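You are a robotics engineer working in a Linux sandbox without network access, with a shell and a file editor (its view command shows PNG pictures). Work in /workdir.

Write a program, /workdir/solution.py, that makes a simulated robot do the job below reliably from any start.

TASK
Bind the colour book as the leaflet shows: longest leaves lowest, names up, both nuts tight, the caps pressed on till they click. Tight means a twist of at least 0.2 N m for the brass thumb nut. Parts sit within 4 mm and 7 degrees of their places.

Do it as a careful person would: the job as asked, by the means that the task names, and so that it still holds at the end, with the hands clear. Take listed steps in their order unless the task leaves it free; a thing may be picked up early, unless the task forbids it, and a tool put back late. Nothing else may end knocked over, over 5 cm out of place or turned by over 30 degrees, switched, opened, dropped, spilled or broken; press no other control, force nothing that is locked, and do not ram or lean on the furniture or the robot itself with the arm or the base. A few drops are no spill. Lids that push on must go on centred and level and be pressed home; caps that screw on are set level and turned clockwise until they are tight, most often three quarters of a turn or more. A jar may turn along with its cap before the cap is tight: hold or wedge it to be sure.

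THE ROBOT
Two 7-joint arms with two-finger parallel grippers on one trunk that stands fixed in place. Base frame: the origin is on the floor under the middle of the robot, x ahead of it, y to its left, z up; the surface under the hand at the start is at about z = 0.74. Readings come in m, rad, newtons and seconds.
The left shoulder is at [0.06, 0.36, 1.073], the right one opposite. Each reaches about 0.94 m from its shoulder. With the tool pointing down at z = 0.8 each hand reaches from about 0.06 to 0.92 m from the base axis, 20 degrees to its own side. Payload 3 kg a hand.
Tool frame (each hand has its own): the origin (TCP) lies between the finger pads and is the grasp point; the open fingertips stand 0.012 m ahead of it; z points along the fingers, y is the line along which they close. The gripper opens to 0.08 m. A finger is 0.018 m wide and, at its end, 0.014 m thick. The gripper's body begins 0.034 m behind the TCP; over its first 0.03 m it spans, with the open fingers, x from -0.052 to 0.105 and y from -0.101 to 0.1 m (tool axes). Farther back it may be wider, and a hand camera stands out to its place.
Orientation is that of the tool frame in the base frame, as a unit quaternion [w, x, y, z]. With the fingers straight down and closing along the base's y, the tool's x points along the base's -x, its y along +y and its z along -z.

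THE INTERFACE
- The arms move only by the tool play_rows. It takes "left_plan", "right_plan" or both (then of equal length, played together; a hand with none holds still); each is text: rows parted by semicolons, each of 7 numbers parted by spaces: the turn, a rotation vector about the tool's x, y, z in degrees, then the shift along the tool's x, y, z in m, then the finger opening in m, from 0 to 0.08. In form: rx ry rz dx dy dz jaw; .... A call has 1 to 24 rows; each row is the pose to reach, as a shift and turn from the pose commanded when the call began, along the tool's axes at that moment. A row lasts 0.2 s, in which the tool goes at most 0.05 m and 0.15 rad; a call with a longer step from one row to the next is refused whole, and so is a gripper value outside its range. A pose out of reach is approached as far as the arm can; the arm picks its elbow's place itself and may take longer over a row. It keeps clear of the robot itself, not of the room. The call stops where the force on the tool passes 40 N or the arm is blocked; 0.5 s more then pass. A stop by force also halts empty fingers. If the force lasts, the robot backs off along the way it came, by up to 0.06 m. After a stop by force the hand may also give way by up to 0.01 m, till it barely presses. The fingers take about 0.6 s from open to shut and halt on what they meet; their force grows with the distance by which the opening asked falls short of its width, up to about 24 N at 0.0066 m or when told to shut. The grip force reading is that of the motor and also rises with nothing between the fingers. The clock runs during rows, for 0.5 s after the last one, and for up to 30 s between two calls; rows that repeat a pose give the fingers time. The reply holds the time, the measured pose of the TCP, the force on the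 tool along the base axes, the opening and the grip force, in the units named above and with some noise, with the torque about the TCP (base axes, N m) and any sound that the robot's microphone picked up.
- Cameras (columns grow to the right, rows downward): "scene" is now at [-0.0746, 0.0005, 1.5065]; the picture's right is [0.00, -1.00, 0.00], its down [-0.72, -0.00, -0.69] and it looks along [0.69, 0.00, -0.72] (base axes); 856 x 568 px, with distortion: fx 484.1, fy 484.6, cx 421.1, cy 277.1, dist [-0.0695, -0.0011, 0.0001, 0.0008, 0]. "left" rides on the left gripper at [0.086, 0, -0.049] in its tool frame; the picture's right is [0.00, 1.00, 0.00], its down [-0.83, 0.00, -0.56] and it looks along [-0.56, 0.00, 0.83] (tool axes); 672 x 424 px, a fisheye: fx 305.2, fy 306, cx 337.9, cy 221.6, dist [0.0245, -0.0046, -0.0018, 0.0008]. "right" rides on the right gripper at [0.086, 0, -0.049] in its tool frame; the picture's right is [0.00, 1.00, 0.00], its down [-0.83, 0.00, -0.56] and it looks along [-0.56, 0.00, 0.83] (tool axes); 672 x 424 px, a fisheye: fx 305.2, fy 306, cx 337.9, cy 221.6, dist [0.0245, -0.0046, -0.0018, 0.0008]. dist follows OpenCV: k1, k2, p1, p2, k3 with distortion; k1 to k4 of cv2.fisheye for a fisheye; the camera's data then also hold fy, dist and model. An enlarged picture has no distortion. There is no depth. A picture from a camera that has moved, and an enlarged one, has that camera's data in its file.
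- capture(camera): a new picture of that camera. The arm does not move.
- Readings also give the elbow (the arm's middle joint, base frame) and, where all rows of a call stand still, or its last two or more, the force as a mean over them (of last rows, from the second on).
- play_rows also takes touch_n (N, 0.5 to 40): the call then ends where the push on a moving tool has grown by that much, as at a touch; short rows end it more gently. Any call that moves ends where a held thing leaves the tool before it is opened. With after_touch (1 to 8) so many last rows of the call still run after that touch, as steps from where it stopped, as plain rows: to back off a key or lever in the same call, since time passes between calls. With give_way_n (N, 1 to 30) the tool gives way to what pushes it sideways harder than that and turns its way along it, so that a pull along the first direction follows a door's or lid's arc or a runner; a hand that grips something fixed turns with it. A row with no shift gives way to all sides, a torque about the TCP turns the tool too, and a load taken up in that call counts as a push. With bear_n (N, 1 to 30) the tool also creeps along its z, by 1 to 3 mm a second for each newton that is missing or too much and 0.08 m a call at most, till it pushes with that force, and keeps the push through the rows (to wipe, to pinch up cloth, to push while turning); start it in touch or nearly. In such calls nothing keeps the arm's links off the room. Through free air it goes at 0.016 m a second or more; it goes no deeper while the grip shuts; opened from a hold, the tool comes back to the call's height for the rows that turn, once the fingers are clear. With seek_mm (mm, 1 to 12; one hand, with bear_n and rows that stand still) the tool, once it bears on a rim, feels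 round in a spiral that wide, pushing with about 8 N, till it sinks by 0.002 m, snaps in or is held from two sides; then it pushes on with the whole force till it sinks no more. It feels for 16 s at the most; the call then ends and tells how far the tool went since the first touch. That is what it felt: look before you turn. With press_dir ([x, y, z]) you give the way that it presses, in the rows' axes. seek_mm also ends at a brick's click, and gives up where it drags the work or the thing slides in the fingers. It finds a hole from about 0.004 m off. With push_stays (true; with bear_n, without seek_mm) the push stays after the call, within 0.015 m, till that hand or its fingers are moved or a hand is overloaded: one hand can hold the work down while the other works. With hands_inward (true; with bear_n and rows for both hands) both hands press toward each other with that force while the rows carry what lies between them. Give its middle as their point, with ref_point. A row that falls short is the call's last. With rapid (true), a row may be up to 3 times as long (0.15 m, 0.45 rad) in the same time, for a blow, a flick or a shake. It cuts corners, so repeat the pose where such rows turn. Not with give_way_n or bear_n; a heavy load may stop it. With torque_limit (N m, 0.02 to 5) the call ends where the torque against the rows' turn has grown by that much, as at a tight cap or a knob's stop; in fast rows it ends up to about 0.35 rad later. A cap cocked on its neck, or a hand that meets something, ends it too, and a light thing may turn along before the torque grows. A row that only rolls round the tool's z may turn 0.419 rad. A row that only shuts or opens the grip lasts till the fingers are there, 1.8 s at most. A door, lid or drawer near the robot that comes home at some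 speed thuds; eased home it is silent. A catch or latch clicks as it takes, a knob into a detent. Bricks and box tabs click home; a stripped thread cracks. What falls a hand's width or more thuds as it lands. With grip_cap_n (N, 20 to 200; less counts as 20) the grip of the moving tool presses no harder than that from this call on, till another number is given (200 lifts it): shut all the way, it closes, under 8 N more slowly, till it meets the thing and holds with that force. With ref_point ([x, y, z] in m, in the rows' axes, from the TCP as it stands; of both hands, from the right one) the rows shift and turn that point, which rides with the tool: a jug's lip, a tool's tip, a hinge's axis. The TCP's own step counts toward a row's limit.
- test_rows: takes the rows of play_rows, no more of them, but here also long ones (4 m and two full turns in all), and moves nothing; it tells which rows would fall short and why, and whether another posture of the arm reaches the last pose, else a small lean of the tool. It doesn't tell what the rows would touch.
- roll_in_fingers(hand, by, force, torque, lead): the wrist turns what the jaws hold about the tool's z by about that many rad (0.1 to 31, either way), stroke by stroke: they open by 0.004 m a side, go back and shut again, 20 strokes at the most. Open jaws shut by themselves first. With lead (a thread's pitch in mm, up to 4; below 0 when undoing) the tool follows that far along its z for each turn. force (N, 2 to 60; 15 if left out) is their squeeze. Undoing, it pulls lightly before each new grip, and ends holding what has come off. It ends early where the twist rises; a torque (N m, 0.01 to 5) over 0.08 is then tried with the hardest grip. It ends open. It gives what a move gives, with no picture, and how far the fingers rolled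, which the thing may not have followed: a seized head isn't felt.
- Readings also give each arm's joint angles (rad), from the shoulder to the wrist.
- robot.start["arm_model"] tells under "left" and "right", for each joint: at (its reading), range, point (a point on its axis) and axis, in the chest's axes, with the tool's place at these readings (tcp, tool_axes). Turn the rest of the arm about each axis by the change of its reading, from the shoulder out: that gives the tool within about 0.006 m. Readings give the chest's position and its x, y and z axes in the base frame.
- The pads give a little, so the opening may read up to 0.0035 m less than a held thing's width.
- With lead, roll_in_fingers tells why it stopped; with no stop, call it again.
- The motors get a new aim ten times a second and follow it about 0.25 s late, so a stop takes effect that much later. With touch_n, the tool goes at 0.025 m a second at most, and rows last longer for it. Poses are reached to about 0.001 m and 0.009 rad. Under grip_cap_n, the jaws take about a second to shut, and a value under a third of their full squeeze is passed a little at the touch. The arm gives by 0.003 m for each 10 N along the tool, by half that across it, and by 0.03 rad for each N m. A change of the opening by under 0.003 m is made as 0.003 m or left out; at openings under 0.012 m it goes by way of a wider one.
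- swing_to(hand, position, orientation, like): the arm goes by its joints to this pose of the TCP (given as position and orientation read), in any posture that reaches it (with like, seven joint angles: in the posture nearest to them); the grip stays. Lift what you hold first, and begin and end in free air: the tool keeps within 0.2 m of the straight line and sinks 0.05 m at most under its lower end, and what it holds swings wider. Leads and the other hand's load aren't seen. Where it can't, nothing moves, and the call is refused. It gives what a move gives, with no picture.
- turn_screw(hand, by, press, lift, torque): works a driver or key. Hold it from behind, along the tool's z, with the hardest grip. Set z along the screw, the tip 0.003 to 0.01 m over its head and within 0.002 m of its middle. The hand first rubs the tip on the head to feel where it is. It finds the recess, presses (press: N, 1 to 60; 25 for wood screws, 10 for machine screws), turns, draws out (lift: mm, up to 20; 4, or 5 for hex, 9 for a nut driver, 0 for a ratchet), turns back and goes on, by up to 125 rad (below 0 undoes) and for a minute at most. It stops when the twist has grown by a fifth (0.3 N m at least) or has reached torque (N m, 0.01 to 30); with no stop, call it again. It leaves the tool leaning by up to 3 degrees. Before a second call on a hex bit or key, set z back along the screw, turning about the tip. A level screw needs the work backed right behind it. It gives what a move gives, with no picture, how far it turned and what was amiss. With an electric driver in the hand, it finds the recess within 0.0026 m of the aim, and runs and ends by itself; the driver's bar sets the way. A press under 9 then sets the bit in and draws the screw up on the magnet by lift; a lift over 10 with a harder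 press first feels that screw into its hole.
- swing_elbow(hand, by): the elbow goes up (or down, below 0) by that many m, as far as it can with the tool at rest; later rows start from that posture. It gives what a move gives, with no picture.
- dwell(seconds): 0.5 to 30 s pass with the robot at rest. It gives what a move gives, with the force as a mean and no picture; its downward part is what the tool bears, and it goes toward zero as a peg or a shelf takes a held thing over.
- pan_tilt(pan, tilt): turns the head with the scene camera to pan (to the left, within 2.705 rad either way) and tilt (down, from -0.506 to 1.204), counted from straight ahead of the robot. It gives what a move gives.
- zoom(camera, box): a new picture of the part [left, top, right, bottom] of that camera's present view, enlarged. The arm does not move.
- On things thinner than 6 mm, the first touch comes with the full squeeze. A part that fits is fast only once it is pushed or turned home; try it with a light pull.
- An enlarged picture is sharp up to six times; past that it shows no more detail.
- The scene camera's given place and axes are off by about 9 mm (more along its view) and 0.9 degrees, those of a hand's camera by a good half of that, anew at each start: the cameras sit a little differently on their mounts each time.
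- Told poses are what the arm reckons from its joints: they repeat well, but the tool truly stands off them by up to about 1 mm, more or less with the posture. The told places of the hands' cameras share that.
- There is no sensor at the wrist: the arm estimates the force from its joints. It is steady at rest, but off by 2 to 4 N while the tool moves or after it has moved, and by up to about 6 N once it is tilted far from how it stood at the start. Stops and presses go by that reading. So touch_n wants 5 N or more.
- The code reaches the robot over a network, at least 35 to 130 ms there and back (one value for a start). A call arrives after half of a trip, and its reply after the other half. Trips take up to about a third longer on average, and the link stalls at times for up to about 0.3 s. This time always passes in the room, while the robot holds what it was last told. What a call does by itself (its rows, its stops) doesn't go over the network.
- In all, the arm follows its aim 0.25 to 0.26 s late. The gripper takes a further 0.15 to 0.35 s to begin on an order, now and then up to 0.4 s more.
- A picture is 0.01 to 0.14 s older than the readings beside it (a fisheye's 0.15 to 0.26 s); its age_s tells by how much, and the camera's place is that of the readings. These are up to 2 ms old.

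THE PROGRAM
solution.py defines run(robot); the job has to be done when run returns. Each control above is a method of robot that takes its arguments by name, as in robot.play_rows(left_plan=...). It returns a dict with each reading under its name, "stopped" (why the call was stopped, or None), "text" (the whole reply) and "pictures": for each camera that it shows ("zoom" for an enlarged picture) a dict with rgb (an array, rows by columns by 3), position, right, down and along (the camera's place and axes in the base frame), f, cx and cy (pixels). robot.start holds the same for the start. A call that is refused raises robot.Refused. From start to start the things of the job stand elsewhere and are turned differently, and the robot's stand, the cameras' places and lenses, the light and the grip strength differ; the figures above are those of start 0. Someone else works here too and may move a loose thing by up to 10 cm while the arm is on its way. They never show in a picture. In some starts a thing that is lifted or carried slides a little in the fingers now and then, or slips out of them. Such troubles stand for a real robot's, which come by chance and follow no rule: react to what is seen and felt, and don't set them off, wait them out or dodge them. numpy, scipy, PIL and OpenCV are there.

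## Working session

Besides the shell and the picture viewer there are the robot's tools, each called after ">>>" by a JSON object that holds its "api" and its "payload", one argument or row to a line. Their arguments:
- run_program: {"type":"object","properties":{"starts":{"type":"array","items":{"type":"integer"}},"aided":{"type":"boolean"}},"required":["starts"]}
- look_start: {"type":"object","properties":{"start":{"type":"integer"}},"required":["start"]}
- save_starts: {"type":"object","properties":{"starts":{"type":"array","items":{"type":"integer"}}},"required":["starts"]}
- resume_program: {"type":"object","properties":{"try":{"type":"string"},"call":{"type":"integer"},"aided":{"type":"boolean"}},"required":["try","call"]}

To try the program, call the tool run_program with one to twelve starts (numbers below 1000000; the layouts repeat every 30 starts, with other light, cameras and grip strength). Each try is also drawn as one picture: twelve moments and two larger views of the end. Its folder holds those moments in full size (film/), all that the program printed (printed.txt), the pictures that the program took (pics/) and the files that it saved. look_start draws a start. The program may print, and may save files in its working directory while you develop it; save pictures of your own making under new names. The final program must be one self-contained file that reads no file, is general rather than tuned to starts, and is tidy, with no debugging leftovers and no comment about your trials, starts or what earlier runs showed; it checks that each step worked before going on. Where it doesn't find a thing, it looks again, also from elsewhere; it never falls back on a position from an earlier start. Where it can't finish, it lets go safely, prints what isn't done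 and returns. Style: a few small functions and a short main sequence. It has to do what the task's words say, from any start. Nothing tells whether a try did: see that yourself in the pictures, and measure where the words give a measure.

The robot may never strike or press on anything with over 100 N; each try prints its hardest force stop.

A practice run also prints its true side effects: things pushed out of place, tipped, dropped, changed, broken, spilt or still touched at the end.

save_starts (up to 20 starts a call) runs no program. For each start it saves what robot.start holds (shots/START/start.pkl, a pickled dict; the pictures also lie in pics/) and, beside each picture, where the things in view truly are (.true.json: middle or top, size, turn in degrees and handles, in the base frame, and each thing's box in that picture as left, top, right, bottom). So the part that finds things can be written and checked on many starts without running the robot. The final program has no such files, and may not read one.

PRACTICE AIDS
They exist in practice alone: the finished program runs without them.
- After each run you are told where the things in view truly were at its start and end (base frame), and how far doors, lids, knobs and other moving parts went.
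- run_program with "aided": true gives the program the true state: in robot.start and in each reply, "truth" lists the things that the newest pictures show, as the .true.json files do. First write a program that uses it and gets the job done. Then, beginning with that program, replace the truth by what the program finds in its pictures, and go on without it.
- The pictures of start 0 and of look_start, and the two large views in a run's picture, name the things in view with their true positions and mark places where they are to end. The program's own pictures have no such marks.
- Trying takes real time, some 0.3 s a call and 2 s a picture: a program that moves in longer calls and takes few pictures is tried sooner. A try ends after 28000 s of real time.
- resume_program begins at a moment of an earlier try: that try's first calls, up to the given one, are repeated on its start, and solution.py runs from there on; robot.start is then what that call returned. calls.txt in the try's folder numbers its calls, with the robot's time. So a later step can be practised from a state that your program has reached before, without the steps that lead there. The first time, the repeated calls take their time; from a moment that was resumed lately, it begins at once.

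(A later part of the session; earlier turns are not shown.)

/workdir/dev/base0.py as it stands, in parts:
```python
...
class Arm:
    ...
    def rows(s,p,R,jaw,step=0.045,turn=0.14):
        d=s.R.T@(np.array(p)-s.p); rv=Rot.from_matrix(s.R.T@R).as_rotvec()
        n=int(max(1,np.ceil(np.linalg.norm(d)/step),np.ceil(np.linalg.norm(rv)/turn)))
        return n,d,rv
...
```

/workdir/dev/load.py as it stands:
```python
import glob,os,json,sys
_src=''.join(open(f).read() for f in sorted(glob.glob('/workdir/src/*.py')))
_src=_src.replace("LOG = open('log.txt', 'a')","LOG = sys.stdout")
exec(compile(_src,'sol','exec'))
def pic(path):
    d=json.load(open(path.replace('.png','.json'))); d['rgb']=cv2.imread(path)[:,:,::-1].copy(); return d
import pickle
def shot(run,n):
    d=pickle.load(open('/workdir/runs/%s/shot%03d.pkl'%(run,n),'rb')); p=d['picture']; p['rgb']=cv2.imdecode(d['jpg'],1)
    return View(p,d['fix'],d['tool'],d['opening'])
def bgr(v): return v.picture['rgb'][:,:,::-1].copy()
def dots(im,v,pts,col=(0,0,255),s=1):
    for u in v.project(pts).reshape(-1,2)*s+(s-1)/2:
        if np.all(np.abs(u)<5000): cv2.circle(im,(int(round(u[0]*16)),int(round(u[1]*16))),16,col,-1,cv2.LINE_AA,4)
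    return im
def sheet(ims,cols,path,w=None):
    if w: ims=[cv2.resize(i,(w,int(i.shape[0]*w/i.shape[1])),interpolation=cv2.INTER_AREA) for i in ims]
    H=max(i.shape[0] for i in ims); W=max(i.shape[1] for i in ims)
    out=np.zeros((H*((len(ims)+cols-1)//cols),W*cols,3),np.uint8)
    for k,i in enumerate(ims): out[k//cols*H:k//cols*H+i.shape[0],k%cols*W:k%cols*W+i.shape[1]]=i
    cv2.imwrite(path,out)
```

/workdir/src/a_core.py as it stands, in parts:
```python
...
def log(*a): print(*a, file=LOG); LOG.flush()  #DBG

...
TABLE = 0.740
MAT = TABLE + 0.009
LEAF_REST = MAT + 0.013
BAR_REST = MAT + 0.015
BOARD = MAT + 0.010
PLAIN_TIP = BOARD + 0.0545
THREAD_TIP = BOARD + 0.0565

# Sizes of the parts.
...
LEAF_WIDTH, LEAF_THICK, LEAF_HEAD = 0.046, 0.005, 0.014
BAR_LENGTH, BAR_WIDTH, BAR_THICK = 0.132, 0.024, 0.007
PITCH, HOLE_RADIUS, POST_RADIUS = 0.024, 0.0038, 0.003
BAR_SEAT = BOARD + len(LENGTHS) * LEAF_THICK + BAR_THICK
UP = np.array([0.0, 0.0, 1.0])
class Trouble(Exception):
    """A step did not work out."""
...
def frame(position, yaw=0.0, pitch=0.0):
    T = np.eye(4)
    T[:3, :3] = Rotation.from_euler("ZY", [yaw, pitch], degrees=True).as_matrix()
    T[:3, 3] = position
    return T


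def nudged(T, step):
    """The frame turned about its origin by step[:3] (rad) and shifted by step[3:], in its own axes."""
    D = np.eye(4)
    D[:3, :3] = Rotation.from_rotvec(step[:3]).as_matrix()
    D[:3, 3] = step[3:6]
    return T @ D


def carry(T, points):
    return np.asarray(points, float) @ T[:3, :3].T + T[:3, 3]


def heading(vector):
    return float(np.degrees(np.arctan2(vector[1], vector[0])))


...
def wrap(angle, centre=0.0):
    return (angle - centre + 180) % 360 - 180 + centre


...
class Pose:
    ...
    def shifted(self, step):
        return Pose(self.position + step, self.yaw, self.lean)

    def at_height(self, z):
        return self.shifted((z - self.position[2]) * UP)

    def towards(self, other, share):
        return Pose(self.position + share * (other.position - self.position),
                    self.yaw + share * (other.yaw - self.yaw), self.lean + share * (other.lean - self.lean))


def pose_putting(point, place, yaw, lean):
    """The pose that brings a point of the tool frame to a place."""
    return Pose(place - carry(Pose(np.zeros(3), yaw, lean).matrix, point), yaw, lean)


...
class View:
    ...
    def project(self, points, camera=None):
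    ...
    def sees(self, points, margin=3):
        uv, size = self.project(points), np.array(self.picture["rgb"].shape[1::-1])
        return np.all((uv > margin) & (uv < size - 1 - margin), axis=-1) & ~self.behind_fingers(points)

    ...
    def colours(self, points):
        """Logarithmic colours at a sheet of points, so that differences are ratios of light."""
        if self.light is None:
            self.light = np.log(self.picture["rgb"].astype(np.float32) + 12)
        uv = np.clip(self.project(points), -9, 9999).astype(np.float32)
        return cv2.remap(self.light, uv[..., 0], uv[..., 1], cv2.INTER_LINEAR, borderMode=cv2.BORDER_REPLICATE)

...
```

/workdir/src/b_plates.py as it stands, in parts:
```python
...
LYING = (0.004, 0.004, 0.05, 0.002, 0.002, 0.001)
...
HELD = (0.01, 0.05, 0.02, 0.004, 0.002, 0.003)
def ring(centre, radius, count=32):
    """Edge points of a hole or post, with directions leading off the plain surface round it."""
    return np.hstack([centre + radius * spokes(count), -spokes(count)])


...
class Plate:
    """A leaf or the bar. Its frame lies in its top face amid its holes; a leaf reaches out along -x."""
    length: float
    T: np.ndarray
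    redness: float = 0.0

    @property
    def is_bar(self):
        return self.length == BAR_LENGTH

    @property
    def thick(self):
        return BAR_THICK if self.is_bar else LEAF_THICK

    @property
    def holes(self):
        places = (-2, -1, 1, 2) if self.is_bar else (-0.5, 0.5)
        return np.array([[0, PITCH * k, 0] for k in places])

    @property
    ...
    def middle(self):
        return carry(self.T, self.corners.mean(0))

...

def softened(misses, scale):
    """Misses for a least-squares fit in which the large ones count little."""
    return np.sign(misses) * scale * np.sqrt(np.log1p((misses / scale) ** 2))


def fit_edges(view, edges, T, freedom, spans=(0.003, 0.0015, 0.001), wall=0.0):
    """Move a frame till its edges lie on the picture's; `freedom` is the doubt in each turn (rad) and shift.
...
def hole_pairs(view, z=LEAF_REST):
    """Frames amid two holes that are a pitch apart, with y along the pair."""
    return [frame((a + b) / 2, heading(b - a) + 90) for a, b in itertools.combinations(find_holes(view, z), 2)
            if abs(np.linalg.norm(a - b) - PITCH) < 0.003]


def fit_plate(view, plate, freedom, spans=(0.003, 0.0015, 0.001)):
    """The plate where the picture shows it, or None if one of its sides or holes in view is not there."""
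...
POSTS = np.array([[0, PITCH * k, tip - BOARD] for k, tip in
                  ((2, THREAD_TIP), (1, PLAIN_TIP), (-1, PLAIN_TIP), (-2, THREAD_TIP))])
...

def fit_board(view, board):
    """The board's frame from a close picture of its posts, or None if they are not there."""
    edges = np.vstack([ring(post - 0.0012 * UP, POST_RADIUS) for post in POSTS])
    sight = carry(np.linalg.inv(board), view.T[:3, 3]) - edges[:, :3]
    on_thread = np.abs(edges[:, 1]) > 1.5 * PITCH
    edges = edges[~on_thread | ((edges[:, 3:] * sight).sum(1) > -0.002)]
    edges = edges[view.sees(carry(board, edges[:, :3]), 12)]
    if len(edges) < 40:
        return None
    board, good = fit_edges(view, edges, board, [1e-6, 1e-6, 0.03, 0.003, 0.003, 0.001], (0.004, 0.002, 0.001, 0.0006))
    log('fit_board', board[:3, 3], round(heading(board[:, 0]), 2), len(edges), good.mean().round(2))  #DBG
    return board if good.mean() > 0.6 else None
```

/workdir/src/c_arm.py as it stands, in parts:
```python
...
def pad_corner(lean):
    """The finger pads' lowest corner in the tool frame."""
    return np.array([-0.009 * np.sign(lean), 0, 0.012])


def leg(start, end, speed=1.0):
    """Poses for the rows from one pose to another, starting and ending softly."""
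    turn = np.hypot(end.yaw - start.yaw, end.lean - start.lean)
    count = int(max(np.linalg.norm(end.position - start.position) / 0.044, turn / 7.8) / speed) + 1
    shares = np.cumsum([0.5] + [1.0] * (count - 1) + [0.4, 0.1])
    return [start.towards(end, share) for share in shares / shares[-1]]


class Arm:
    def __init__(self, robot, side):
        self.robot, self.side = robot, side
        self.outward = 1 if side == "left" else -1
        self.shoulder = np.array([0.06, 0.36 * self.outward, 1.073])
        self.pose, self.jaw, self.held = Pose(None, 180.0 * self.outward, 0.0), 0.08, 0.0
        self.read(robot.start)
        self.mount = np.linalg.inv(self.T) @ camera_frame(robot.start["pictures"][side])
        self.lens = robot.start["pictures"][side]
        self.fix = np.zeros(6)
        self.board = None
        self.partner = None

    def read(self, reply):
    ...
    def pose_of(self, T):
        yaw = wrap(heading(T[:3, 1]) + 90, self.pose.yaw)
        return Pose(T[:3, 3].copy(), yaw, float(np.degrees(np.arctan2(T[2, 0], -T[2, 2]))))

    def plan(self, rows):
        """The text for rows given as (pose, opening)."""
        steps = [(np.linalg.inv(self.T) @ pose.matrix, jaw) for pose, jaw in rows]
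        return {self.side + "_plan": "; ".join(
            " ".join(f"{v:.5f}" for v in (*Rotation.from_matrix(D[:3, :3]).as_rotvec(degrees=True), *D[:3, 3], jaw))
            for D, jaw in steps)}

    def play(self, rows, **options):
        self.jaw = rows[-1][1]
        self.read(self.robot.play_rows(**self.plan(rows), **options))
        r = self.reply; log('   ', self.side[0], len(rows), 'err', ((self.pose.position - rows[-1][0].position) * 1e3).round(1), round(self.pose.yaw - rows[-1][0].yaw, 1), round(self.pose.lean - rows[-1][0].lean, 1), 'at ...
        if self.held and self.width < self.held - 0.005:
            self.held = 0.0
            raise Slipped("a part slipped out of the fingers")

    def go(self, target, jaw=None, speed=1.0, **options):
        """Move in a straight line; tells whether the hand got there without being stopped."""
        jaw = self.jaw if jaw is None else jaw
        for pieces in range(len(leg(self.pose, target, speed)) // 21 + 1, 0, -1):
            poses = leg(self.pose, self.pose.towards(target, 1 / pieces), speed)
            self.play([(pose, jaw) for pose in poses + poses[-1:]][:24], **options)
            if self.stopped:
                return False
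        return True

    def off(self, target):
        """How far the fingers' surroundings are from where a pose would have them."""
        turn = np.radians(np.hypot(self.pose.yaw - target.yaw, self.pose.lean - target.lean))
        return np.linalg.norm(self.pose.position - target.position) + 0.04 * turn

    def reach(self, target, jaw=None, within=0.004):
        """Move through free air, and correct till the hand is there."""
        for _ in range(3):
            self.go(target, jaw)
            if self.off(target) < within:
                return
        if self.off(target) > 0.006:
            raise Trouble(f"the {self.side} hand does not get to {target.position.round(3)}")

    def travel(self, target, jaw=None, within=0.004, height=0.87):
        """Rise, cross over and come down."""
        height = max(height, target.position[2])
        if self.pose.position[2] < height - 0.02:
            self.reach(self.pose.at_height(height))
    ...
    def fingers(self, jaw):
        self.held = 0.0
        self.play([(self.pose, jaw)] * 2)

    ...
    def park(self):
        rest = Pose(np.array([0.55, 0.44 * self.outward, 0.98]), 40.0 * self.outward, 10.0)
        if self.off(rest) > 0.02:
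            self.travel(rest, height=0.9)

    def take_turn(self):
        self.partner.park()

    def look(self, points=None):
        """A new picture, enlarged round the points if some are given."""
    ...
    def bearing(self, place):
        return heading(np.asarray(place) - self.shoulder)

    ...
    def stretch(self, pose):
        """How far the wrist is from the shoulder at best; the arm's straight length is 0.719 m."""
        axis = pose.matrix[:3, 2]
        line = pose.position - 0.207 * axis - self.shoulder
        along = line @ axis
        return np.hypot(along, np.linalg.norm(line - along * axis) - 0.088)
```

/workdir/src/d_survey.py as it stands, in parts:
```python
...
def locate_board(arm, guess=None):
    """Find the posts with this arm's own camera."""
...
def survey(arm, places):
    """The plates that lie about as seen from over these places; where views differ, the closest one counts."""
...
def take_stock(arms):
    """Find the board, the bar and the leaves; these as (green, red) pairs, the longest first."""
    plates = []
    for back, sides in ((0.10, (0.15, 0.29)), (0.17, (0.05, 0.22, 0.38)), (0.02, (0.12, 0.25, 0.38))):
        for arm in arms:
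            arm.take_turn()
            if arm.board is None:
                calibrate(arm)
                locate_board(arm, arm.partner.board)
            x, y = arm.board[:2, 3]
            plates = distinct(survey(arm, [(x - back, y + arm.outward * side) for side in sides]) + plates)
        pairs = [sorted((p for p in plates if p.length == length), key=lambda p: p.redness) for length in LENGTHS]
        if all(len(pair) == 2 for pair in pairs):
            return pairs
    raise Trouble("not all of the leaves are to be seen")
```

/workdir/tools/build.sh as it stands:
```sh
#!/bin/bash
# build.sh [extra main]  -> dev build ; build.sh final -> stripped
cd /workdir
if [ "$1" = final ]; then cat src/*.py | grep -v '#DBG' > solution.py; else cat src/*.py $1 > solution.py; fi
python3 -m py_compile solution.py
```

View /tmp/s.png

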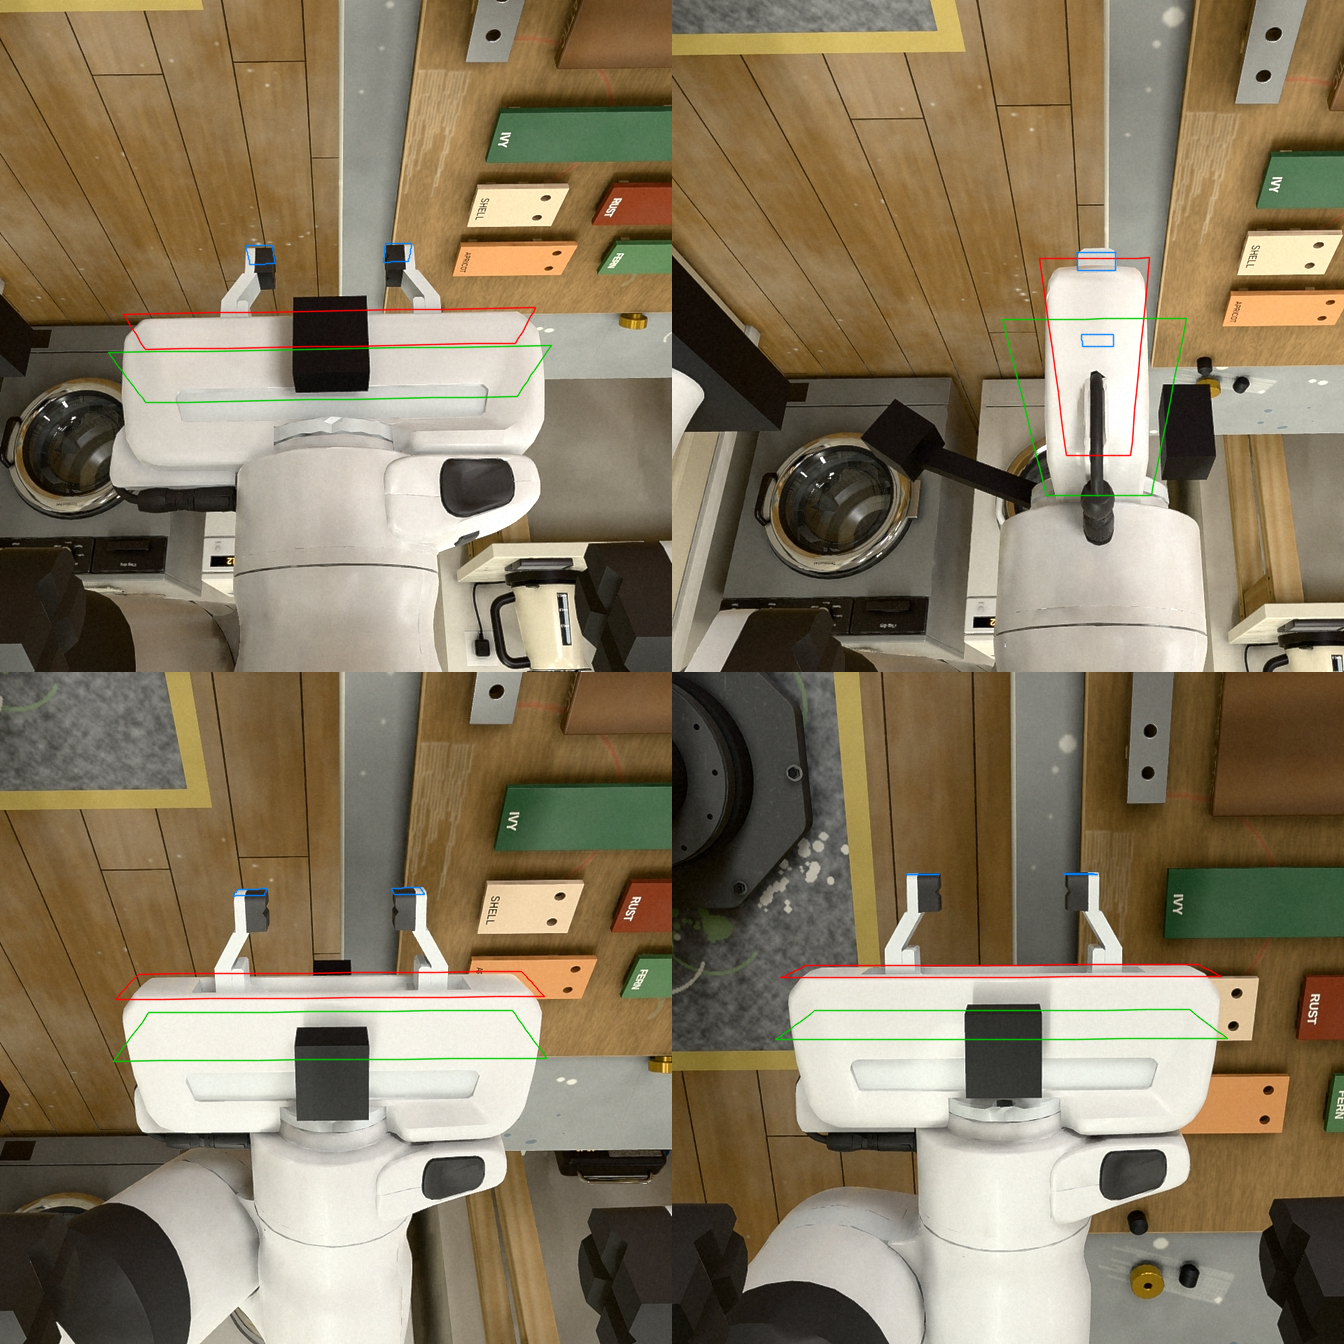

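```bash
cd /workdir && python3 - <<'E'
s=open('src/a_core.py').read()
s=s.replace('''MAT = TABLE + 0.009
LEAF_REST = MAT + 0.013
BAR_REST = MAT + 0.015
BOARD = MAT + 0.010
PLAIN_TIP = BOARD + 0.0545
THREAD_TIP = BOARD + 0.0565
''','''MAT = TABLE + 0.0085
LEAF_REST = MAT + 0.013
BOARD = MAT + 0.012
PLAIN_TIP = BOARD + 0.0545
THREAD_TIP = BOARD + 0.0565
''')
s=s.replace('''def carry(T, points):''','''def step_between(A, B):
    """The turn and shift, in A's axes, that make B of A."""
    D = np.linalg.inv(A) @ B
    return np.r_[Rotation.from_matrix(D[:3, :3]).as_rotvec(), D[:3, 3]]


def carry(T, points):''')
open('src/a_core.py','w').write(s)

s=open('src/b_plates.py').read()
a=s.index('def fit_board(')
s=s[:a]+'''def fit_board(view, board, posts=POSTS):
    """The board's frame from a close picture of some of its posts, or None if they are not there."""
    edges = np.vstack([ring(post - 0.0012 * UP, POST_RADIUS) for post in posts])
    sight = carry(np.linalg.inv(board), view.T[:3, 3]) - edges[:, :3]
    on_thread = np.abs(edges[:, 1]) > 1.5 * PITCH
    edges = edges[~on_thread | ((edges[:, 3:] * sight).sum(1) > -0.002)]
    edges = edges[view.sees(carry(board, edges[:, :3]), 12)]
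    if len(edges) < 40:
        return None
    about = frame(posts.mean(0))
    edges[:, :3] -= about[:3, 3]
    T, good = fit_edges(view, edges, board @ about, [1e-6, 1e-6, 0.03, 0.003, 0.003, 0.001], (0.004, 0.002, 0.001))
    log('fit_board', (T @ np.linalg.inv(about))[:3, 3], round(heading(T[:, 0]), 2), len(edges), good.mean().round(2))  #DBG
    return T @ np.linalg.inv(about) if good.mean() > 0.75 else None
'''
open('src/b_plates.py','w').write(s)

s=open('src/c_arm.py').read()
s=s.replace('''    return np.array([-0.009 * np.sign(lean), 0, 0.012])
''','''    return np.array([-0.009 * np.sign(lean), 0, 0.013])


def hand_boxes(jaw):
    """The half of the hand at y > 0 as boxes in the tool frame: housing, two cameras, finger and finger tip."""
    w = jaw / 2
    return np.array([[(-0.024, 0, -0.1), (0.024, 0.101, -0.034)],
                     [(-0.052, 0, -0.08), (-0.02, 0.016, -0.04)],
                     [(0.06, 0, -0.07), (0.102, 0.016, -0.039)],
                     [(-0.01, w + 0.006, -0.034), (0.01, w + 0.026, -0.014)],
                     [(-0.009, w, -0.014), (0.009, w + 0.014, 0.012)]])


def clearance(pose, jaw, points):
    """How near the hand comes to any of these points."""
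    points = carry(np.linalg.inv(pose.matrix), points)[:, None]
    points[..., 1] = np.abs(points[..., 1])
    low, high = hand_boxes(jaw).transpose(1, 0, 2)
    return np.linalg.norm(np.maximum(np.maximum(low - points, points - high), 0), axis=2).min()


def post_lines(board):
    return carry(board, np.vstack([np.linspace(post * [1, 1, 0], post, 12) for post in POSTS]))
''')
s=s.replace('''        self.read(robot.start)
''','''        self.read(robot.start)
        self.aim = self.T
''')
s=s.replace('''        steps = [(np.linalg.inv(self.T) @ pose.matrix, jaw) for pose, jaw in rows]
        return {self.side + "_plan": "; ".join(
            " ".join(f"{v:.5f}" for v in (*Rotation.from_matrix(D[:3, :3]).as_rotvec(degrees=True), *D[:3, 3], jaw))
            for D, jaw in steps)}
''','''        steps = [(step_between(self.aim, pose.matrix), jaw) for pose, jaw in rows]
        return {self.side + "_plan": "; ".join(
            " ".join(f"{v:.5f}" for v in (*np.degrees(step[:3]), *step[3:], jaw)) for step, jaw in steps)}
''')
s=s.replace('''        self.read(self.robot.play_rows(**self.plan(rows), **options))
''','''        self.read(self.robot.play_rows(**self.plan(rows), **options))
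        self.aim = self.T if self.stopped else rows[-1][0].matrix
''')
s=s.replace('''        for pieces in range(len(leg(self.pose, target, speed)) // 21 + 1, 0, -1):
            poses = leg(self.pose, self.pose.towards(target, 1 / pieces), speed)
''','''        for pieces in range(len(leg(self.asked, target, speed)) // 21 + 1, 0, -1):
            poses = leg(self.asked, self.asked.towards(target, 1 / pieces), speed)
''')
s=s.replace('''    def plan(self, rows):''','''    @property
    def asked(self):
        return self.pose_of(self.aim)

    def plan(self, rows):''')
s=s.replace('''            self.go(target, jaw)
            if self.off(target) < within:
                return
        if self.off(target) > 0.006:
            raise Trouble(f"the {self.side} hand does not get to {target.position.round(3)}")
''','''            self.go(target, jaw)
            there = self.off(target) < within
            self.aim = nudged(self.aim, step_between(self.aim, self.T) * (0.3 if there else 1.0))
            if there:
                return
            if self.off(target) > 0.008:
                break
        if self.off(target) > 0.005:
            raise Trouble(f"the {self.side} hand does not get to {target.position.round(3)}")
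''')
s=s.replace("        self.play([(self.pose, jaw)] * 2)","        self.play([(self.asked, jaw)] * 2)")
open('src/c_arm.py','w').write(s)
E
cat > src/e_stack.py <<'E'


# ---------------------------------------------------------------- stacking the leaves and the bar

PAD_DEPTH = 0.003
CLEAR = THREAD_TIP + 0.008
LONGEST_STRETCH = 0.708


@dataclass
class Grip:
    """Where the pads' lowest corner takes a plate (in its frame), and the hand's yaw from the plate's, and lean."""
    point: np.ndarray
    turn: float
    lean: float

    def on(self, T, arm):
        yaw = wrap(heading(T[:, 0]) + self.turn, arm.bearing(T[:3, 3]) + 135 * arm.outward)
        return pose_putting(pad_corner(self.lean), carry(T, self.point), yaw, self.lean)


def grips_for(plate, arm):
    """Ways to hold a plate by its long sides, the handiest first."""
    depth = -plate.thick - PAD_DEPTH
    if plate.is_bar:
        turn = wrap(90 * arm.outward - heading(plate.T[:, 0]))
        return [Grip(np.array([0, np.sign(turn) * along, depth]), 90 * np.sign(turn), lean)
                for along in (0, 0.036) for lean in (-5, -12, -19)]
    handy = min(plate.length / 2 - LEAF_HEAD, 0.045) + 0.005
    return [Grip(np.array([-back, 0, depth]), 0.0, lean) for lean in (25, 33, 40)
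            for back in np.arange(handy, plate.length - LEAF_HEAD - 0.003, 0.006)]


def choose_grip(arm, plate, seat):
    """The first grip that is in reach and clear of the posts, both where the plate lies and at its seat."""
    def room(grip):
        poses = [grip.on(T, arm) for T in (plate.T, arm.board @ seat)]
        gaps = [clearance(pose, plate.width + 0.016, post_lines(arm.board)) - 0.009 for pose in poses]
        return min(0, *gaps, *(LONGEST_STRETCH - arm.stretch(pose) for pose in poses))
    grip = max(grips_for(plate, arm), key=room)  #DBG
    log('grip', grip, room(grip))  #DBG
    return max(grips_for(plate, arm), key=room)


def head_of(plate):
    """Points that frame a plate's holes."""
    corners = plate.corners * [1, 1.2, 1] + np.outer([1, 1, 0, 0], [0.006, 0, 0])
    corners[:, 0] = np.maximum(corners[:, 0], -0.035)
    return carry(plate.T, corners)


def pick_plate(arm, plate, grip):
    """Take a plate from where it is thought to lie; gives its frame in the tool's, or None if it is not there."""
    arm.travel(grip.on(plate.T, arm).shifted(0.025 * UP), jaw=plate.width + 0.016, height=CLEAR + 0.016)
    plate = fit_plate(arm.look(head_of(plate)), plate, LYING, (0.004, 0.002, 0.001))
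    if plate is None:
        return None
    log('pick', plate.length, plate.T[:3, 3], heading(plate.T[:, 0]))  #DBG
    if not arm.go(grip.on(plate.T, arm), touch_n=10) or not arm.grip(plate.width):
        arm.fingers(plate.width + 0.016)
        return None
    held = np.linalg.inv(arm.T) @ plate.T
    held[1, 3] -= carry(held, grip.point)[1]
    return held


def pose_for(arm, held, place):
    """The pose that brings a held plate's frame onto another."""
    attitude = arm.pose_of(place @ np.linalg.inv(held))
    return pose_putting(held[:3, 3], place[:3, 3], attitude.yaw, attitude.lean)


def seen_in_hand(arm, view, plate, held):
    guess = Plate(plate.length, arm.T @ held)
    seen = fit_plate(view, guess, HELD, (0.005, 0.003, 0.0015, 0.001))
    log('   in hand', seen and step_between(guess.T, seen.T) * [57, 57, 57, 1e3, 1e3, 1e3], guess.shares)  #DBG
    return seen and np.linalg.inv(arm.T) @ seen.T


def line_up(arm, plate, held, seat):
    """Hold a plate just short of its posts and measure both in one picture; gives its frame in the tool's."""
    posts = POSTS[np.abs(POSTS[:, 1] - seat[1, 3]) < (0.05 if plate.is_bar else 0.02)]
    for _ in range(3):
        short = arm.board @ seat @ frame([-0.028, 0, CLEAR + plate.thick - BOARD - seat[2, 3]])
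        arm.travel(pose_for(arm, held, short), height=pose_for(arm, held, short).position[2])
        view = arm.look(np.vstack([head_of(Plate(plate.length, short)), carry(arm.board, posts + [0.01, 0, 0])]))
        held, board = seen_in_hand(arm, view, plate, held), fit_board(view, arm.board, posts)
        if held is None:
            raise Trouble("a plate sits askew in the fingers")
        if board is not None:
            arm.board = board
            return held
        locate_board(arm)
    raise Trouble("the posts are not to be made out")


def thread_on(arm, plate, held, seat):
    """Bring a held plate's holes over their posts, slide it down them and let it go just over its seat."""
    for _ in range(3):
        held = line_up(arm, plate, held, seat)
        down = pose_for(arm, held, arm.board @ seat)
        tips = down.shifted((PLAIN_TIP - BOARD - seat[2, 3] + plate.thick) * UP)
        arm.reach(tips.shifted(0.006 * UP), within=0.0015)
        arm.go(tips.shifted(-0.003 * UP), speed=0.1, touch_n=8)
        now = seen_in_hand(arm, arm.look(head_of(Plate(plate.length, arm.T @ held))), plate, held)
        if not arm.stopped and now is not None and np.linalg.norm(step_between(held, now)[3:]) < 0.002:
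            arm.go(down.shifted((PAD_DEPTH + 0.002) * UP), speed=0.2, touch_n=10)
            arm.fingers(arm.width + 0.007)
            arm.reach(arm.asked.at_height(CLEAR + 0.016))
            return
        held = held if now is None else now
        arm.reach(tips.shifted(0.012 * UP))
    raise Trouble("a plate does not go over its posts")


def is_seated(arm, plate, seat):
    guess = Plate(plate.length, arm.board @ seat)
    seen = fit_plate(arm.look(head_of(guess)), guess, HELD)
    log('   seated', seen and step_between(guess.T, seen.T) * [57, 57, 57, 1e3, 1e3, 1e3], guess.shares)  #DBG
    return seen is not None


def lay_plate(arm, plate, seat):
    arm.take_turn()
    held = pick_plate(arm, plate, choose_grip(arm, plate, seat))
    if held is None:
        raise Trouble("leaf not there")
    thread_on(arm, plate, held, seat)
    is_seated(arm, plate, seat)
E
python3 - <<'E'
s=open('/workdir/src/b_plates.py').read()
s=s.replace('''    @property
    def holes(self):''','''    @property
    def width(self):
        return BAR_WIDTH if self.is_bar else LEAF_WIDTH

    @property
    def holes(self):''')
open('/workdir/src/b_plates.py','w').write(s)
s=open('/workdir/src/d_survey.py').read()
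s=s.replace('''        if all(len(pair) == 2 for pair in pairs):
            return pairs
''','''        if all(len(pair) == 2 for pair in pairs):
            return pairs
''')
open('/workdir/src/d_survey.py','w').write(s)
E
cat > dev/m2.py <<'E'


def run(robot):
    left, right = Arm(robot, 'left'), Arm(robot, 'right')
    left.partner, right.partner = right, left
    pairs = take_stock((left, right))
    arm = right
    for level, pair in enumerate(pairs):
        jobs = [(left if leaf.middle[1] > left.board[1, 3] else right, leaf, side) for leaf, side in zip(pair, (1, -1))]
        for arm, leaf, side in sorted(jobs, key=lambda job: job[0] is not arm):
            log('LEAF', level, side, arm.side)
            lay_plate(arm, leaf, frame([0, side * 1.5 * PITCH, (level + 1) * LEAF_THICK]))
    pickle.dump(dict(lf=left.fix, rf=right.fix, lb=left.board, rb=right.board), open('state.pkl', 'wb'))
    arm = left if left.board[1, 3] > 0 else right
    arm.take_turn()
    log('BAR')
    bar = [p for p in survey(arm, [(arm.board[0, 3] - 0.19, arm.board[1, 3])]) if p.is_bar][0]
    lay_plate(arm, bar, frame([0, 0, BAR_SEAT - BOARD]))
    arm.park()
E
tools/build.sh dev/m2.py
```

```text
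(no output)
```

>>> {"api": "run_program", "payload": {
  "starts": [0,2]
}}

```text
start 0: the program crashed; ended at 268 s after 169 calls; force stops 0; side effects: book orange2 is still touched; picture: runs/014_start0/film.png
truly, at the start (base frame, m): clay shade leaf middle [0.796, 0.372, 0.759], turned -90.0 degrees; sage shade leaf middle [0.653, 0.372, 0.759], turned -90.0 degrees; pine shade leaf middle [0.781, 0.298, 0.759], turned -90.0 degrees; mist shade leaf middle [0.638, 0.298, 0.759], turned -90.0 degrees; peach shade leaf middle [0.819, 0.224, 0.759], turned -90.0 degrees; brick shade leaf middle [0.676, 0.224, 0.759], turned -90.0 degrees; moss shade leaf middle [0.804, 0.15, 0.759], turned -90.0 degrees; amber shade leaf middle [0.661, 0.15, 0.759], turned -90.0 degrees; willow shade leaf middle [0.818, -0.11, 0.759], turned -90.0 degrees; ivy shade leaf middle [0.675, -0.11, 0.759], turned -90.0 degrees; rust shade leaf middle [0.781, -0.184, 0.759], turned -90.0 degrees; shell shade leaf middle [0.638, -0.184, 0.759], turned -90.0 degrees; fern shade leaf middle [0.796, -0.258, 0.759], turned -90.0 degrees; apricot shade leaf middle [0.653, -0.258, 0.759], turned -90.0 degrees; clamp bar middle [0.588, 0.02, 0.76], turned -90.0 degrees; brass thumb nut middle [0.747, -0.371, 0.756], turned 157.0 degrees
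truly, at the end (base frame, m): clay shade leaf middle [0.737, 0.022, 0.828], turned -92.0 degrees; sage shade leaf middle [0.653, 0.372, 0.759], turned -90.0 degrees; pine shade leaf middle [0.719, 0.056, 0.763], turned -90.0 degrees; mist shade leaf middle [0.638, 0.298, 0.759], turned -90.0 degrees; peach shade leaf middle [0.819, 0.224, 0.759], turned -90.0 degrees; brick shade leaf middle [0.726, -0.019, 0.768], turned -87.0 degrees; moss shade leaf middle [0.804, 0.15, 0.759], turned -90.0 degrees; amber shade leaf middle [0.661, 0.15, 0.759], turned -90.0 degrees; willow shade leaf middle [0.818, -0.11, 0.759], turned -90.0 degrees; ivy shade leaf middle [0.726, 0.055, 0.768], turned -90.0 degrees; rust shade leaf middle [0.719, -0.016, 0.763], turned -90.0 degrees; shell shade leaf middle [0.638, -0.184, 0.759], turned -90.0 degrees; fern shade leaf middle [0.733, 0.055, 0.773], turned -89.0 degrees; apricot shade leaf middle [0.653, -0.258, 0.759], turned -90.0 degrees; clamp bar middle [0.588, 0.02, 0.76], turned -90.0 degrees; brass thumb nut middle [0.747, -0.371, 0.756], turned 157.0 degrees
Traceback (most recent call last):
  File "solution.py", line 834, in run
    lay_plate(arm, leaf, frame([0, side * 1.5 * PITCH, (level + 1) * LEAF_THICK]))
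    ~~~~~~~~~^^^^^^^^^^^^^^^^^^^^^^^^^^^^^^^^^^^^^^^^^^^^^^^^^^^^^^^^^^^^^^^^^^^^^
  File "solution.py", line 821, in lay_plate
    thread_on(arm, plate, held, seat)
    ~~~~~~~~~^^^^^^^^^^^^^^^^^^^^^^^^
  File "solution.py", line 793, in thread_on
    held = line_up(arm, plate, held, seat)
  File "solution.py", line 786, in line_up
    locate_board(arm)
    ~~~~~~~~~~~~^^^^^
  File "solution.py", line 656, in locate_board
    raise Trouble("the board's posts are not to be seen")
<run_path>.Trouble: the board's posts are not to be seen

start 2: the program crashed; ended at 188 s after 119 calls; force stops 0; side effects: book orange1 is still touched; picture: runs/014_start2/film.png
truly, at the start (base frame, m): clay shade leaf middle [0.846, 0.422, 0.759], turned -90.0 degrees; sage shade leaf middle [0.703, 0.422, 0.759], turned -90.0 degrees; pine shade leaf middle [0.831, 0.348, 0.759], turned -90.0 degrees; mist shade leaf middle [0.688, 0.348, 0.759], turned -90.0 degrees; peach shade leaf middle [0.869, 0.274, 0.759], turned -90.0 degrees; brick shade leaf middle [0.726, 0.274, 0.759], turned -90.0 degrees; moss shade leaf middle [0.854, 0.2, 0.759], turned -90.0 degrees; amber shade leaf middle [0.711, 0.2, 0.759], turned -90.0 degrees; willow shade leaf middle [0.868, -0.06, 0.759], turned -90.0 degrees; ivy shade leaf middle [0.725, -0.06, 0.759], turned -90.0 degrees; rust shade leaf middle [0.831, -0.134, 0.759], turned -90.0 degrees; shell shade leaf middle [0.688, -0.134, 0.759], turned -90.0 degrees; fern shade leaf middle [0.846, -0.208, 0.759], turned -90.0 degrees; apricot shade leaf middle [0.703, -0.208, 0.759], turned -90.0 degrees; clamp bar middle [0.638, 0.07, 0.76], turned -90.0 degrees; brass thumb nut middle [0.86, -0.339, 0.751],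 turned 54.0 degrees
truly, at the end (base frame, m): clay shade leaf middle [0.846, 0.422, 0.759], turned -90.0 degrees; sage shade leaf middle [0.703, 0.422, 0.759], turned -90.0 degrees; pine shade leaf middle [0.769, 0.106, 0.763], turned -90.0 degrees; mist shade leaf middle [0.688, 0.348, 0.759], turned -90.0 degrees; peach shade leaf middle [0.869, 0.274, 0.759], turned -90.0 degrees; brick shade leaf middle [0.78, 0.07, 0.822], turned -91.0 degrees; moss shade leaf middle [0.854, 0.2, 0.759], turned -90.0 degrees; amber shade leaf middle [0.711, 0.2, 0.759], turned -90.0 degrees; willow shade leaf middle [0.868, -0.06, 0.759], turned -90.0 degrees; ivy shade leaf middle [0.725, -0.06, 0.759], turned -90.0 degrees; rust shade leaf middle [0.768, 0.034, 0.763], turned -91.0 degrees; shell shade leaf middle [0.688, -0.134, 0.759], turned -90.0 degrees; fern shade leaf middle [0.846, -0.208, 0.759], turned -90.0 degrees; apricot shade leaf middle [0.703, -0.208, 0.759], turned -90.0 degrees; clamp bar middle [0.638, 0.07, 0.76], turned -90.0 degrees; brass thumb nut middle [0.86, -0.339, 0.751], turned 56.0 degrees
Traceback (most recent call last):
  File "solution.py", line 834, in run
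    lay_plate(arm, leaf, frame([0, side * 1.5 * PITCH, (level + 1) * LEAF_THICK]))
    ~~~~~~~~~^^^^^^^^^^^^^^^^^^^^^^^^^^^^^^^^^^^^^^^^^^^^^^^^^^^^^^^^^^^^^^^^^^^^^
  File "solution.py", line 821, in lay_plate
    thread_on(arm, plate, held, seat)
    ~~~~~~~~~^^^^^^^^^^^^^^^^^^^^^^^^
  File "solution.py", line 793, in thread_on
    held = line_up(arm, plate, held, seat)
  File "solution.py", line 786, in line_up
    locate_board(arm)
    ~~~~~~~~~~~~^^^^^
  File "solution.py", line 656, in locate_board
    raise Trouble("the board's posts are not to be seen")
<run_path>.Trouble: the board's posts are not to be seen
```

```bash
cd /workdir && for r in 014_start0 014_start2; do grep -a -E 'fit_board|in hand|LEAF|seated|shot|^board' runs/$r/log.txt | sed -n '/LEAF/,$p' | tr -s ' ' | tr '\n' '|' | sed 's/LEAF/\nLEAF/g'; echo; done
```

```text
LEAF 0 -1 right| shot 24| shot 25| in hand [-0.0453 -0.397 0.1889 0.179 0.9074 0.0972] [0.96 1. 1. 0.94 1. ]|fit_board [0.7818 0.022 0.7606] 0.03 50 1.0| shot 26| in hand [-0.0276 0.033 0.0138 -0.1594 -0.025 0.3346] [1. 0.96 1. 0.97 1. ]| shot 27| seated [-0.0421 -0.4438 -0.1524 0.8813 -0.455 -2.7992] [1. 1. 0.96 0.81 0.84]|
LEAF 0 1 left| shot 28| shot 29| in hand [-0.0421 -0.3712 -0.3207 0.0822 -0.2878 -0.0422] [1. 1. 1. 0.88 1. ]|fit_board [0.7813 0.0206 0.7595] 0.29 50 0.98| shot 30| in hand [-0.1083 -0.1432 0.0346 -0.0495 -0.3853 0.2763] [1. 1. 1. 0.84 1. ]| shot 31| seated [-0.0628 -0.7108 -0.1573 0.7077 -0.3533 -3.2564] [1. 0.96 0.96 0.81 0.75]|
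LEAF 1 -1 left| shot 32| shot 33| in hand [-0.1077 -0.4592 -0.0375 -0.2102 -0.0718 0.8072] [1. 1. 1. 0.84 1. ]|fit_board [0.7792 0.0203 0.7623] 3.14 51 0.8| shot 34| in hand [-0.1099 -0.3273 -0.0233 0.3752 -0.5514 -0.3226] [0.96 1. 1. 0.88 1. ]| shot 35| seated [-0.0385 -0.7632 0.0547 0.6024 -0.2485 -5.8553] [1. 1. 1. 0.78 0.81]|
LEAF 1 1 right| shot 36| shot 37| in hand [-0.1115 -0.5707 0.2018 0.02 0.9551 0.3799] [1. 1. 1. 0.84 1. ]|fit_board [0.7823 0.0221 0.7608] 0.45 51 0.98| shot 38| in hand [-0.1115 -0.1726 0.0083 -0.1121 0.0801 -0.518 ] [1. 1. 1. 0.88 1. ]| shot 39| seated [-0.0446 -0.6403 -0.0642 0.7891 -0.55 -2.625 ] [1. 0.96 1. 0.75 0.72]|
LEAF 2 1 right| shot 40| shot 41| in hand [-0.166 -0.0168 0.0433 -0.0914 0.771 0.8047] [1. 1. 1. 1. 1.]|fit_board [0.7819 0.0221 0.7626] 0.5 50 0.78| shot 42| in hand [-0.1299 -0.8553 0.1131 0.012 0.3695 -0.4257] [1. 1. 1. 0.84 1. ]| shot 43| seated [-0.0373 -0.4304 0.275 0.1597 -0.5516 -4.2394] [1. 1. 1. 0.75 0.81]|
LEAF 2 -1 left| shot 44| shot 45| in hand [-0.0254 -0.3148 -0.1711 0.0174 -0.6623 0.8664] [1. 1. 1. 0.84 1. ]|fit_board [0.7788 0.0198 0.7636] 5.68 51 0.71| shot 46|board 0.39316142| shot 47|fit_board [ 0.7493 -0.2323 0.7619] -17.93 98 0.22| shot 48|board 0.60016364| shot 49|fit_board [0.7826 0.0219 0.7618] -0.59 98 0.32| shot 50|board 0.62452304| shot 51|fit_board [0.7817 0.0206 0.759 ] 0.4 98 0.52| shot 52|board 0.46615878| shot 53|fit_board [0.7818 0.0205 0.7591] 0.29 98 0.36|

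LEAF 0 -1 right| shot 24| shot 25| in hand [-0.0658 -0.0248 -0.0189 0.4146 0.2331 0.1109] [1. 1. 1. 1. 1.]|fit_board [0.831 0.0704 0.7619] -0.03 50 1.0| shot 26| in hand [-0.2256 0.0232 0.2234 0.1302 0.1085 0.4149] [1. 1. 1. 0.97 0.97]| shot 27| seated [-0.0157 -0.3887 -0.5448 0.2221 -0.785 -3.0373] [1. 0.96 1. 0.91 0.84]|
LEAF 0 1 left| shot 28| shot 29| in hand [-0.0596 0.1433 -0.2093 0.2465 -0.3147 -0.2677] [1. 1. 1. 1. 1.]|fit_board [0.8323 0.0712 0.7604] 0.18 50 1.0| shot 30| in hand [-0.1762 -0.375 0.0938 -0.0823 -0.3982 -0.1202] [1. 1. 1. 1. 1.]| shot 31| seated [-0.0243 -0.4762 0.3133 0.5942 0.2162 -3.2007] [1. 1. 0.96 0.81 0.84]|
LEAF 1 -1 left| shot 32| shot 33| in hand [-0.072 0.1522 -0.4596 0.0864 -0.2519 0.4056] [1. 1. 1. 1. 1.]|fit_board [0.8311 0.0711 0.7616] 2.78 51 0.75| shot 34|board 0.7646599| shot 35|fit_board [0.8326 0.071 0.7596] 0.15 98 0.49| shot 36|board 0.8948032| shot 37|fit_board [0.8328 0.0718 0.76 ] -0.23 98 0.46| shot 38|board 0.509646| shot 39|fit_board [0.8313 0.0693 0.7629] -1.89 98 0.36| shot 40|board 0.3702326| shot 41|fit_board [0.8323 0.0711 0.7597] 0.13 98 0.5|
```

```bash
cd /workdir && python3 - <<'E'
exec(open('/workdir/dev/load.py').read())
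ims=[bgr(shot('014_start0',n))[60:400] for n in (33,45,43,51)]+[bgr(shot('014_start2',n))[60:400] for n in (33,35)]
sheet(ims,2,'/tmp/s.png')
E
```

```text
(no output)
```

View /tmp/s.png

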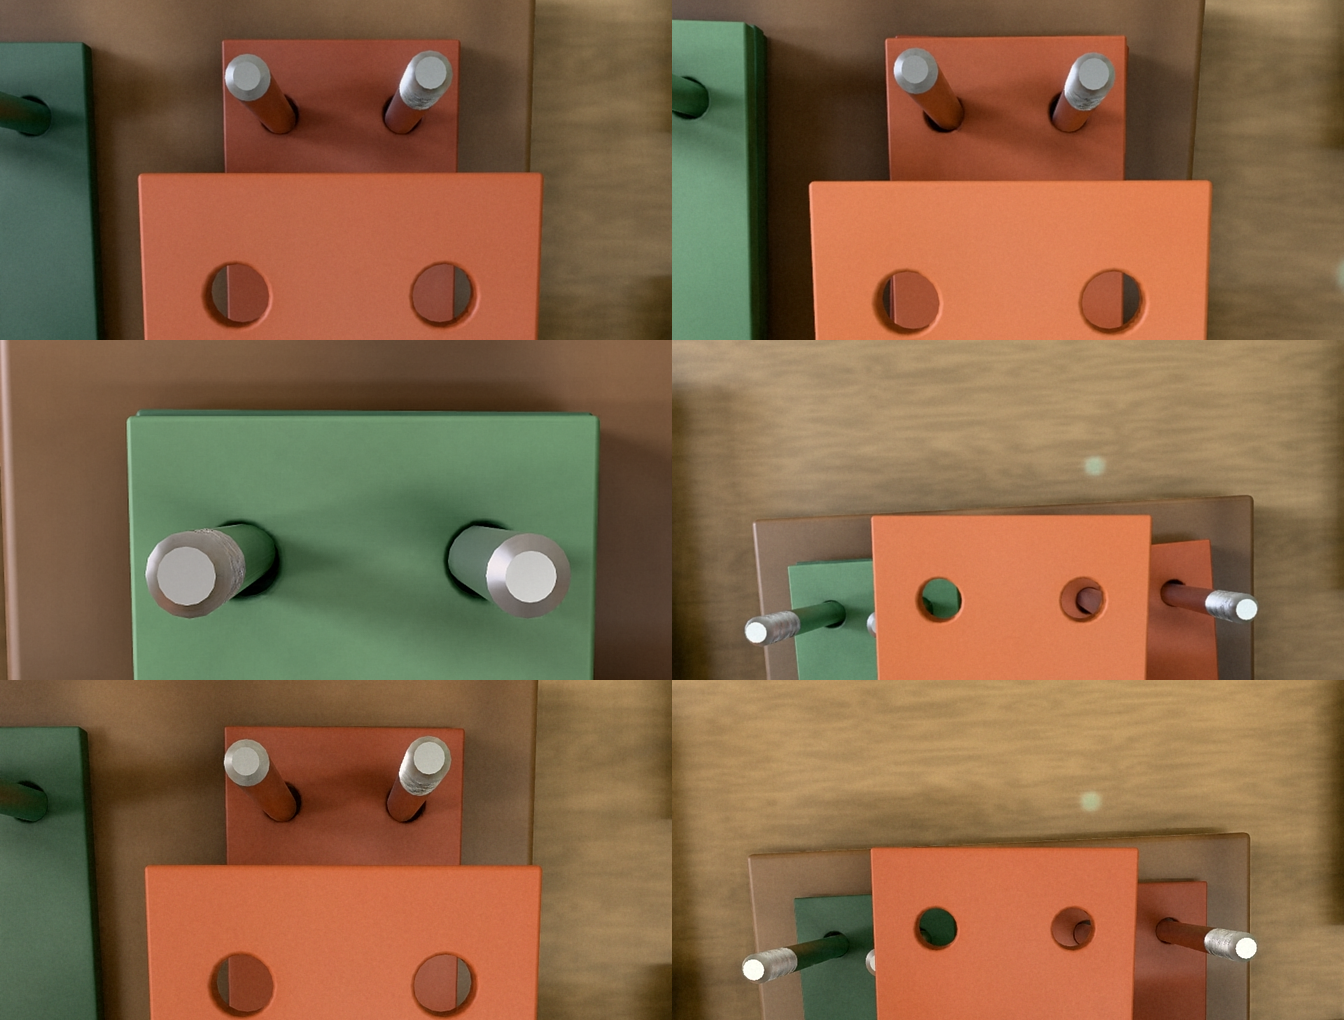

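```bash
cd /workdir && python3 - <<'E'
s=open('src/b_plates.py').read()
s=s.replace('''def softened(''','''def best_shift(view, edges, T, span, step):
    """The frame shifted in its own plane to where the picture has the most contrast across these edges."""
    ticks = np.arange(-span, span + step / 2, step)
    shifts = np.array([(x, y, 0) for x in ticks for y in ticks])
    inner, outer = (view.colours(carry(T, shifts[:, None] + edges[:, :3] + k * step * edges[:, 3:])) for k in (-1, 1))
    contrast = np.tanh(np.linalg.norm(inner - outer, axis=2) / 0.25).mean(1)
    return T @ frame(shifts[contrast.argmax()])


def softened(''')
a=s.index('def fit_board(')
s=s[:a]+'''def fit_board(view, board, posts=POSTS):
    """The board's frame from a close picture of some of its posts' tips, or None if they are not there."""
    about = frame(posts.mean(0))
    edges = np.vstack([ring(post - drop * UP, radius, 24) for post in posts - about[:3, 3]
                       for drop, radius in ((0.0011, POST_RADIUS), (0, POST_RADIUS - 0.0011))])
    edges = edges[view.sees(carry(board @ about, edges[:, :3]), 12)]
    if len(edges) < 80:
        return None
    T = best_shift(view, edges, board @ about, 0.008, 0.0004)
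    T, good = fit_edges(view, edges, T, [1e-6, 1e-6, 0.02, 0.002, 0.002, 0.001], (0.0007, 0.0005, 0.0005))
    log('fit_board', (T @ np.linalg.inv(about))[:3, 3], round(heading(T[:, 0]), 2), len(edges), good.mean().round(2))  #DBG
    return T @ np.linalg.inv(about) if good.mean() > 0.75 else None
'''
open('src/b_plates.py','w').write(s)
E
cat > dev/t10.py <<'E'
exec(open('/workdir/dev/load.py').read())
ims=[]
for run,B,L in (('014_start0',frame([.782,.021,.7605]),((10,0),(21,0),(25,-1),(29,1),(33,-1),(37,1),(41,1),(45,-1),(43,1),(24,0))),('014_start2',frame([.832,.071,.7605]),((10,0),(25,-1),(33,-1))),('010_start2',frame([.832,.071,.7605]),((14,0),))):
    for n,side in L:
        v=shot(run,n); posts=POSTS if side==0 else POSTS[np.sign(POSTS[:,1])==side]
        t=time.time(); b=fit_board(v,B,posts)
        if b is not None and n in (33,43,14):
            im=cv2.resize(bgr(v),None,fx=2,fy=2)
            dots(im,v,carry(b,np.vstack([ring(p-d*UP,r,16)[:,:3] for p in posts for d,r in ((0.0011, POST_RADIUS), (0, POST_RADIUS - 0.0011))])),(0,255,0),2)
            for p in posts[:2]:
                u=(v.project(carry(b,p))*2).astype(int); ims.append(np.pad(im,((150,150),(150,150),(0,0)))[u[1]+30:u[1]+270,u[0]+30:u[0]+270])
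sheet(ims,4,'/tmp/s.png')
for n in (24,28,32,36):
    v=shot('014_start0',n)
    T=hole_pairs(v)[0]
    e=np.vstack([ring(h,HOLE_RADIUS) for h in Plate(.1,T).holes])
    print(n,fit_edges(v,e,T,(1e-4,1e-4,.05,.003,.003,.01),(.002,.001,.001))[0][:3,3])
E
python3 dev/t10.py
```

```text
fit_board [0.7809 0.02   0.7594] 0.17 192 0.93
fit_board [0.7818 0.0221 0.7607] 0.13 192 0.95
fit_board [0.7818 0.022  0.7607] 0.05 96 0.97
fit_board [0.7812 0.0206 0.7597] 0.34 96 0.99
fit_board [0.7808 0.0207 0.7598] 0.19 96 0.98
fit_board [0.7824 0.0221 0.7607] 0.48 96 0.97
fit_board [0.7823 0.022  0.7608] 0.45 96 0.99
fit_board [0.7817 0.0205 0.7599] 0.32 96 0.96
fit_board [0.7822 0.0221 0.7608] 0.28 96 0.98
fit_board [0.8323 0.0711 0.7604] 0.1 192 0.93
fit_board [0.8311 0.0704 0.7617] -0.03 96 1.0
fit_board [0.8325 0.0713 0.7605] -0.05 96 0.99
fit_board [0.8331 0.0707 0.7601] -0.1 189 0.85
24 [ 0.845  -0.1822  0.7629]
28 [0.8439 0.2977 0.761 ]
32 [0.731  0.2243 0.7609]
36 [ 0.7317 -0.1078  0.7619]
```

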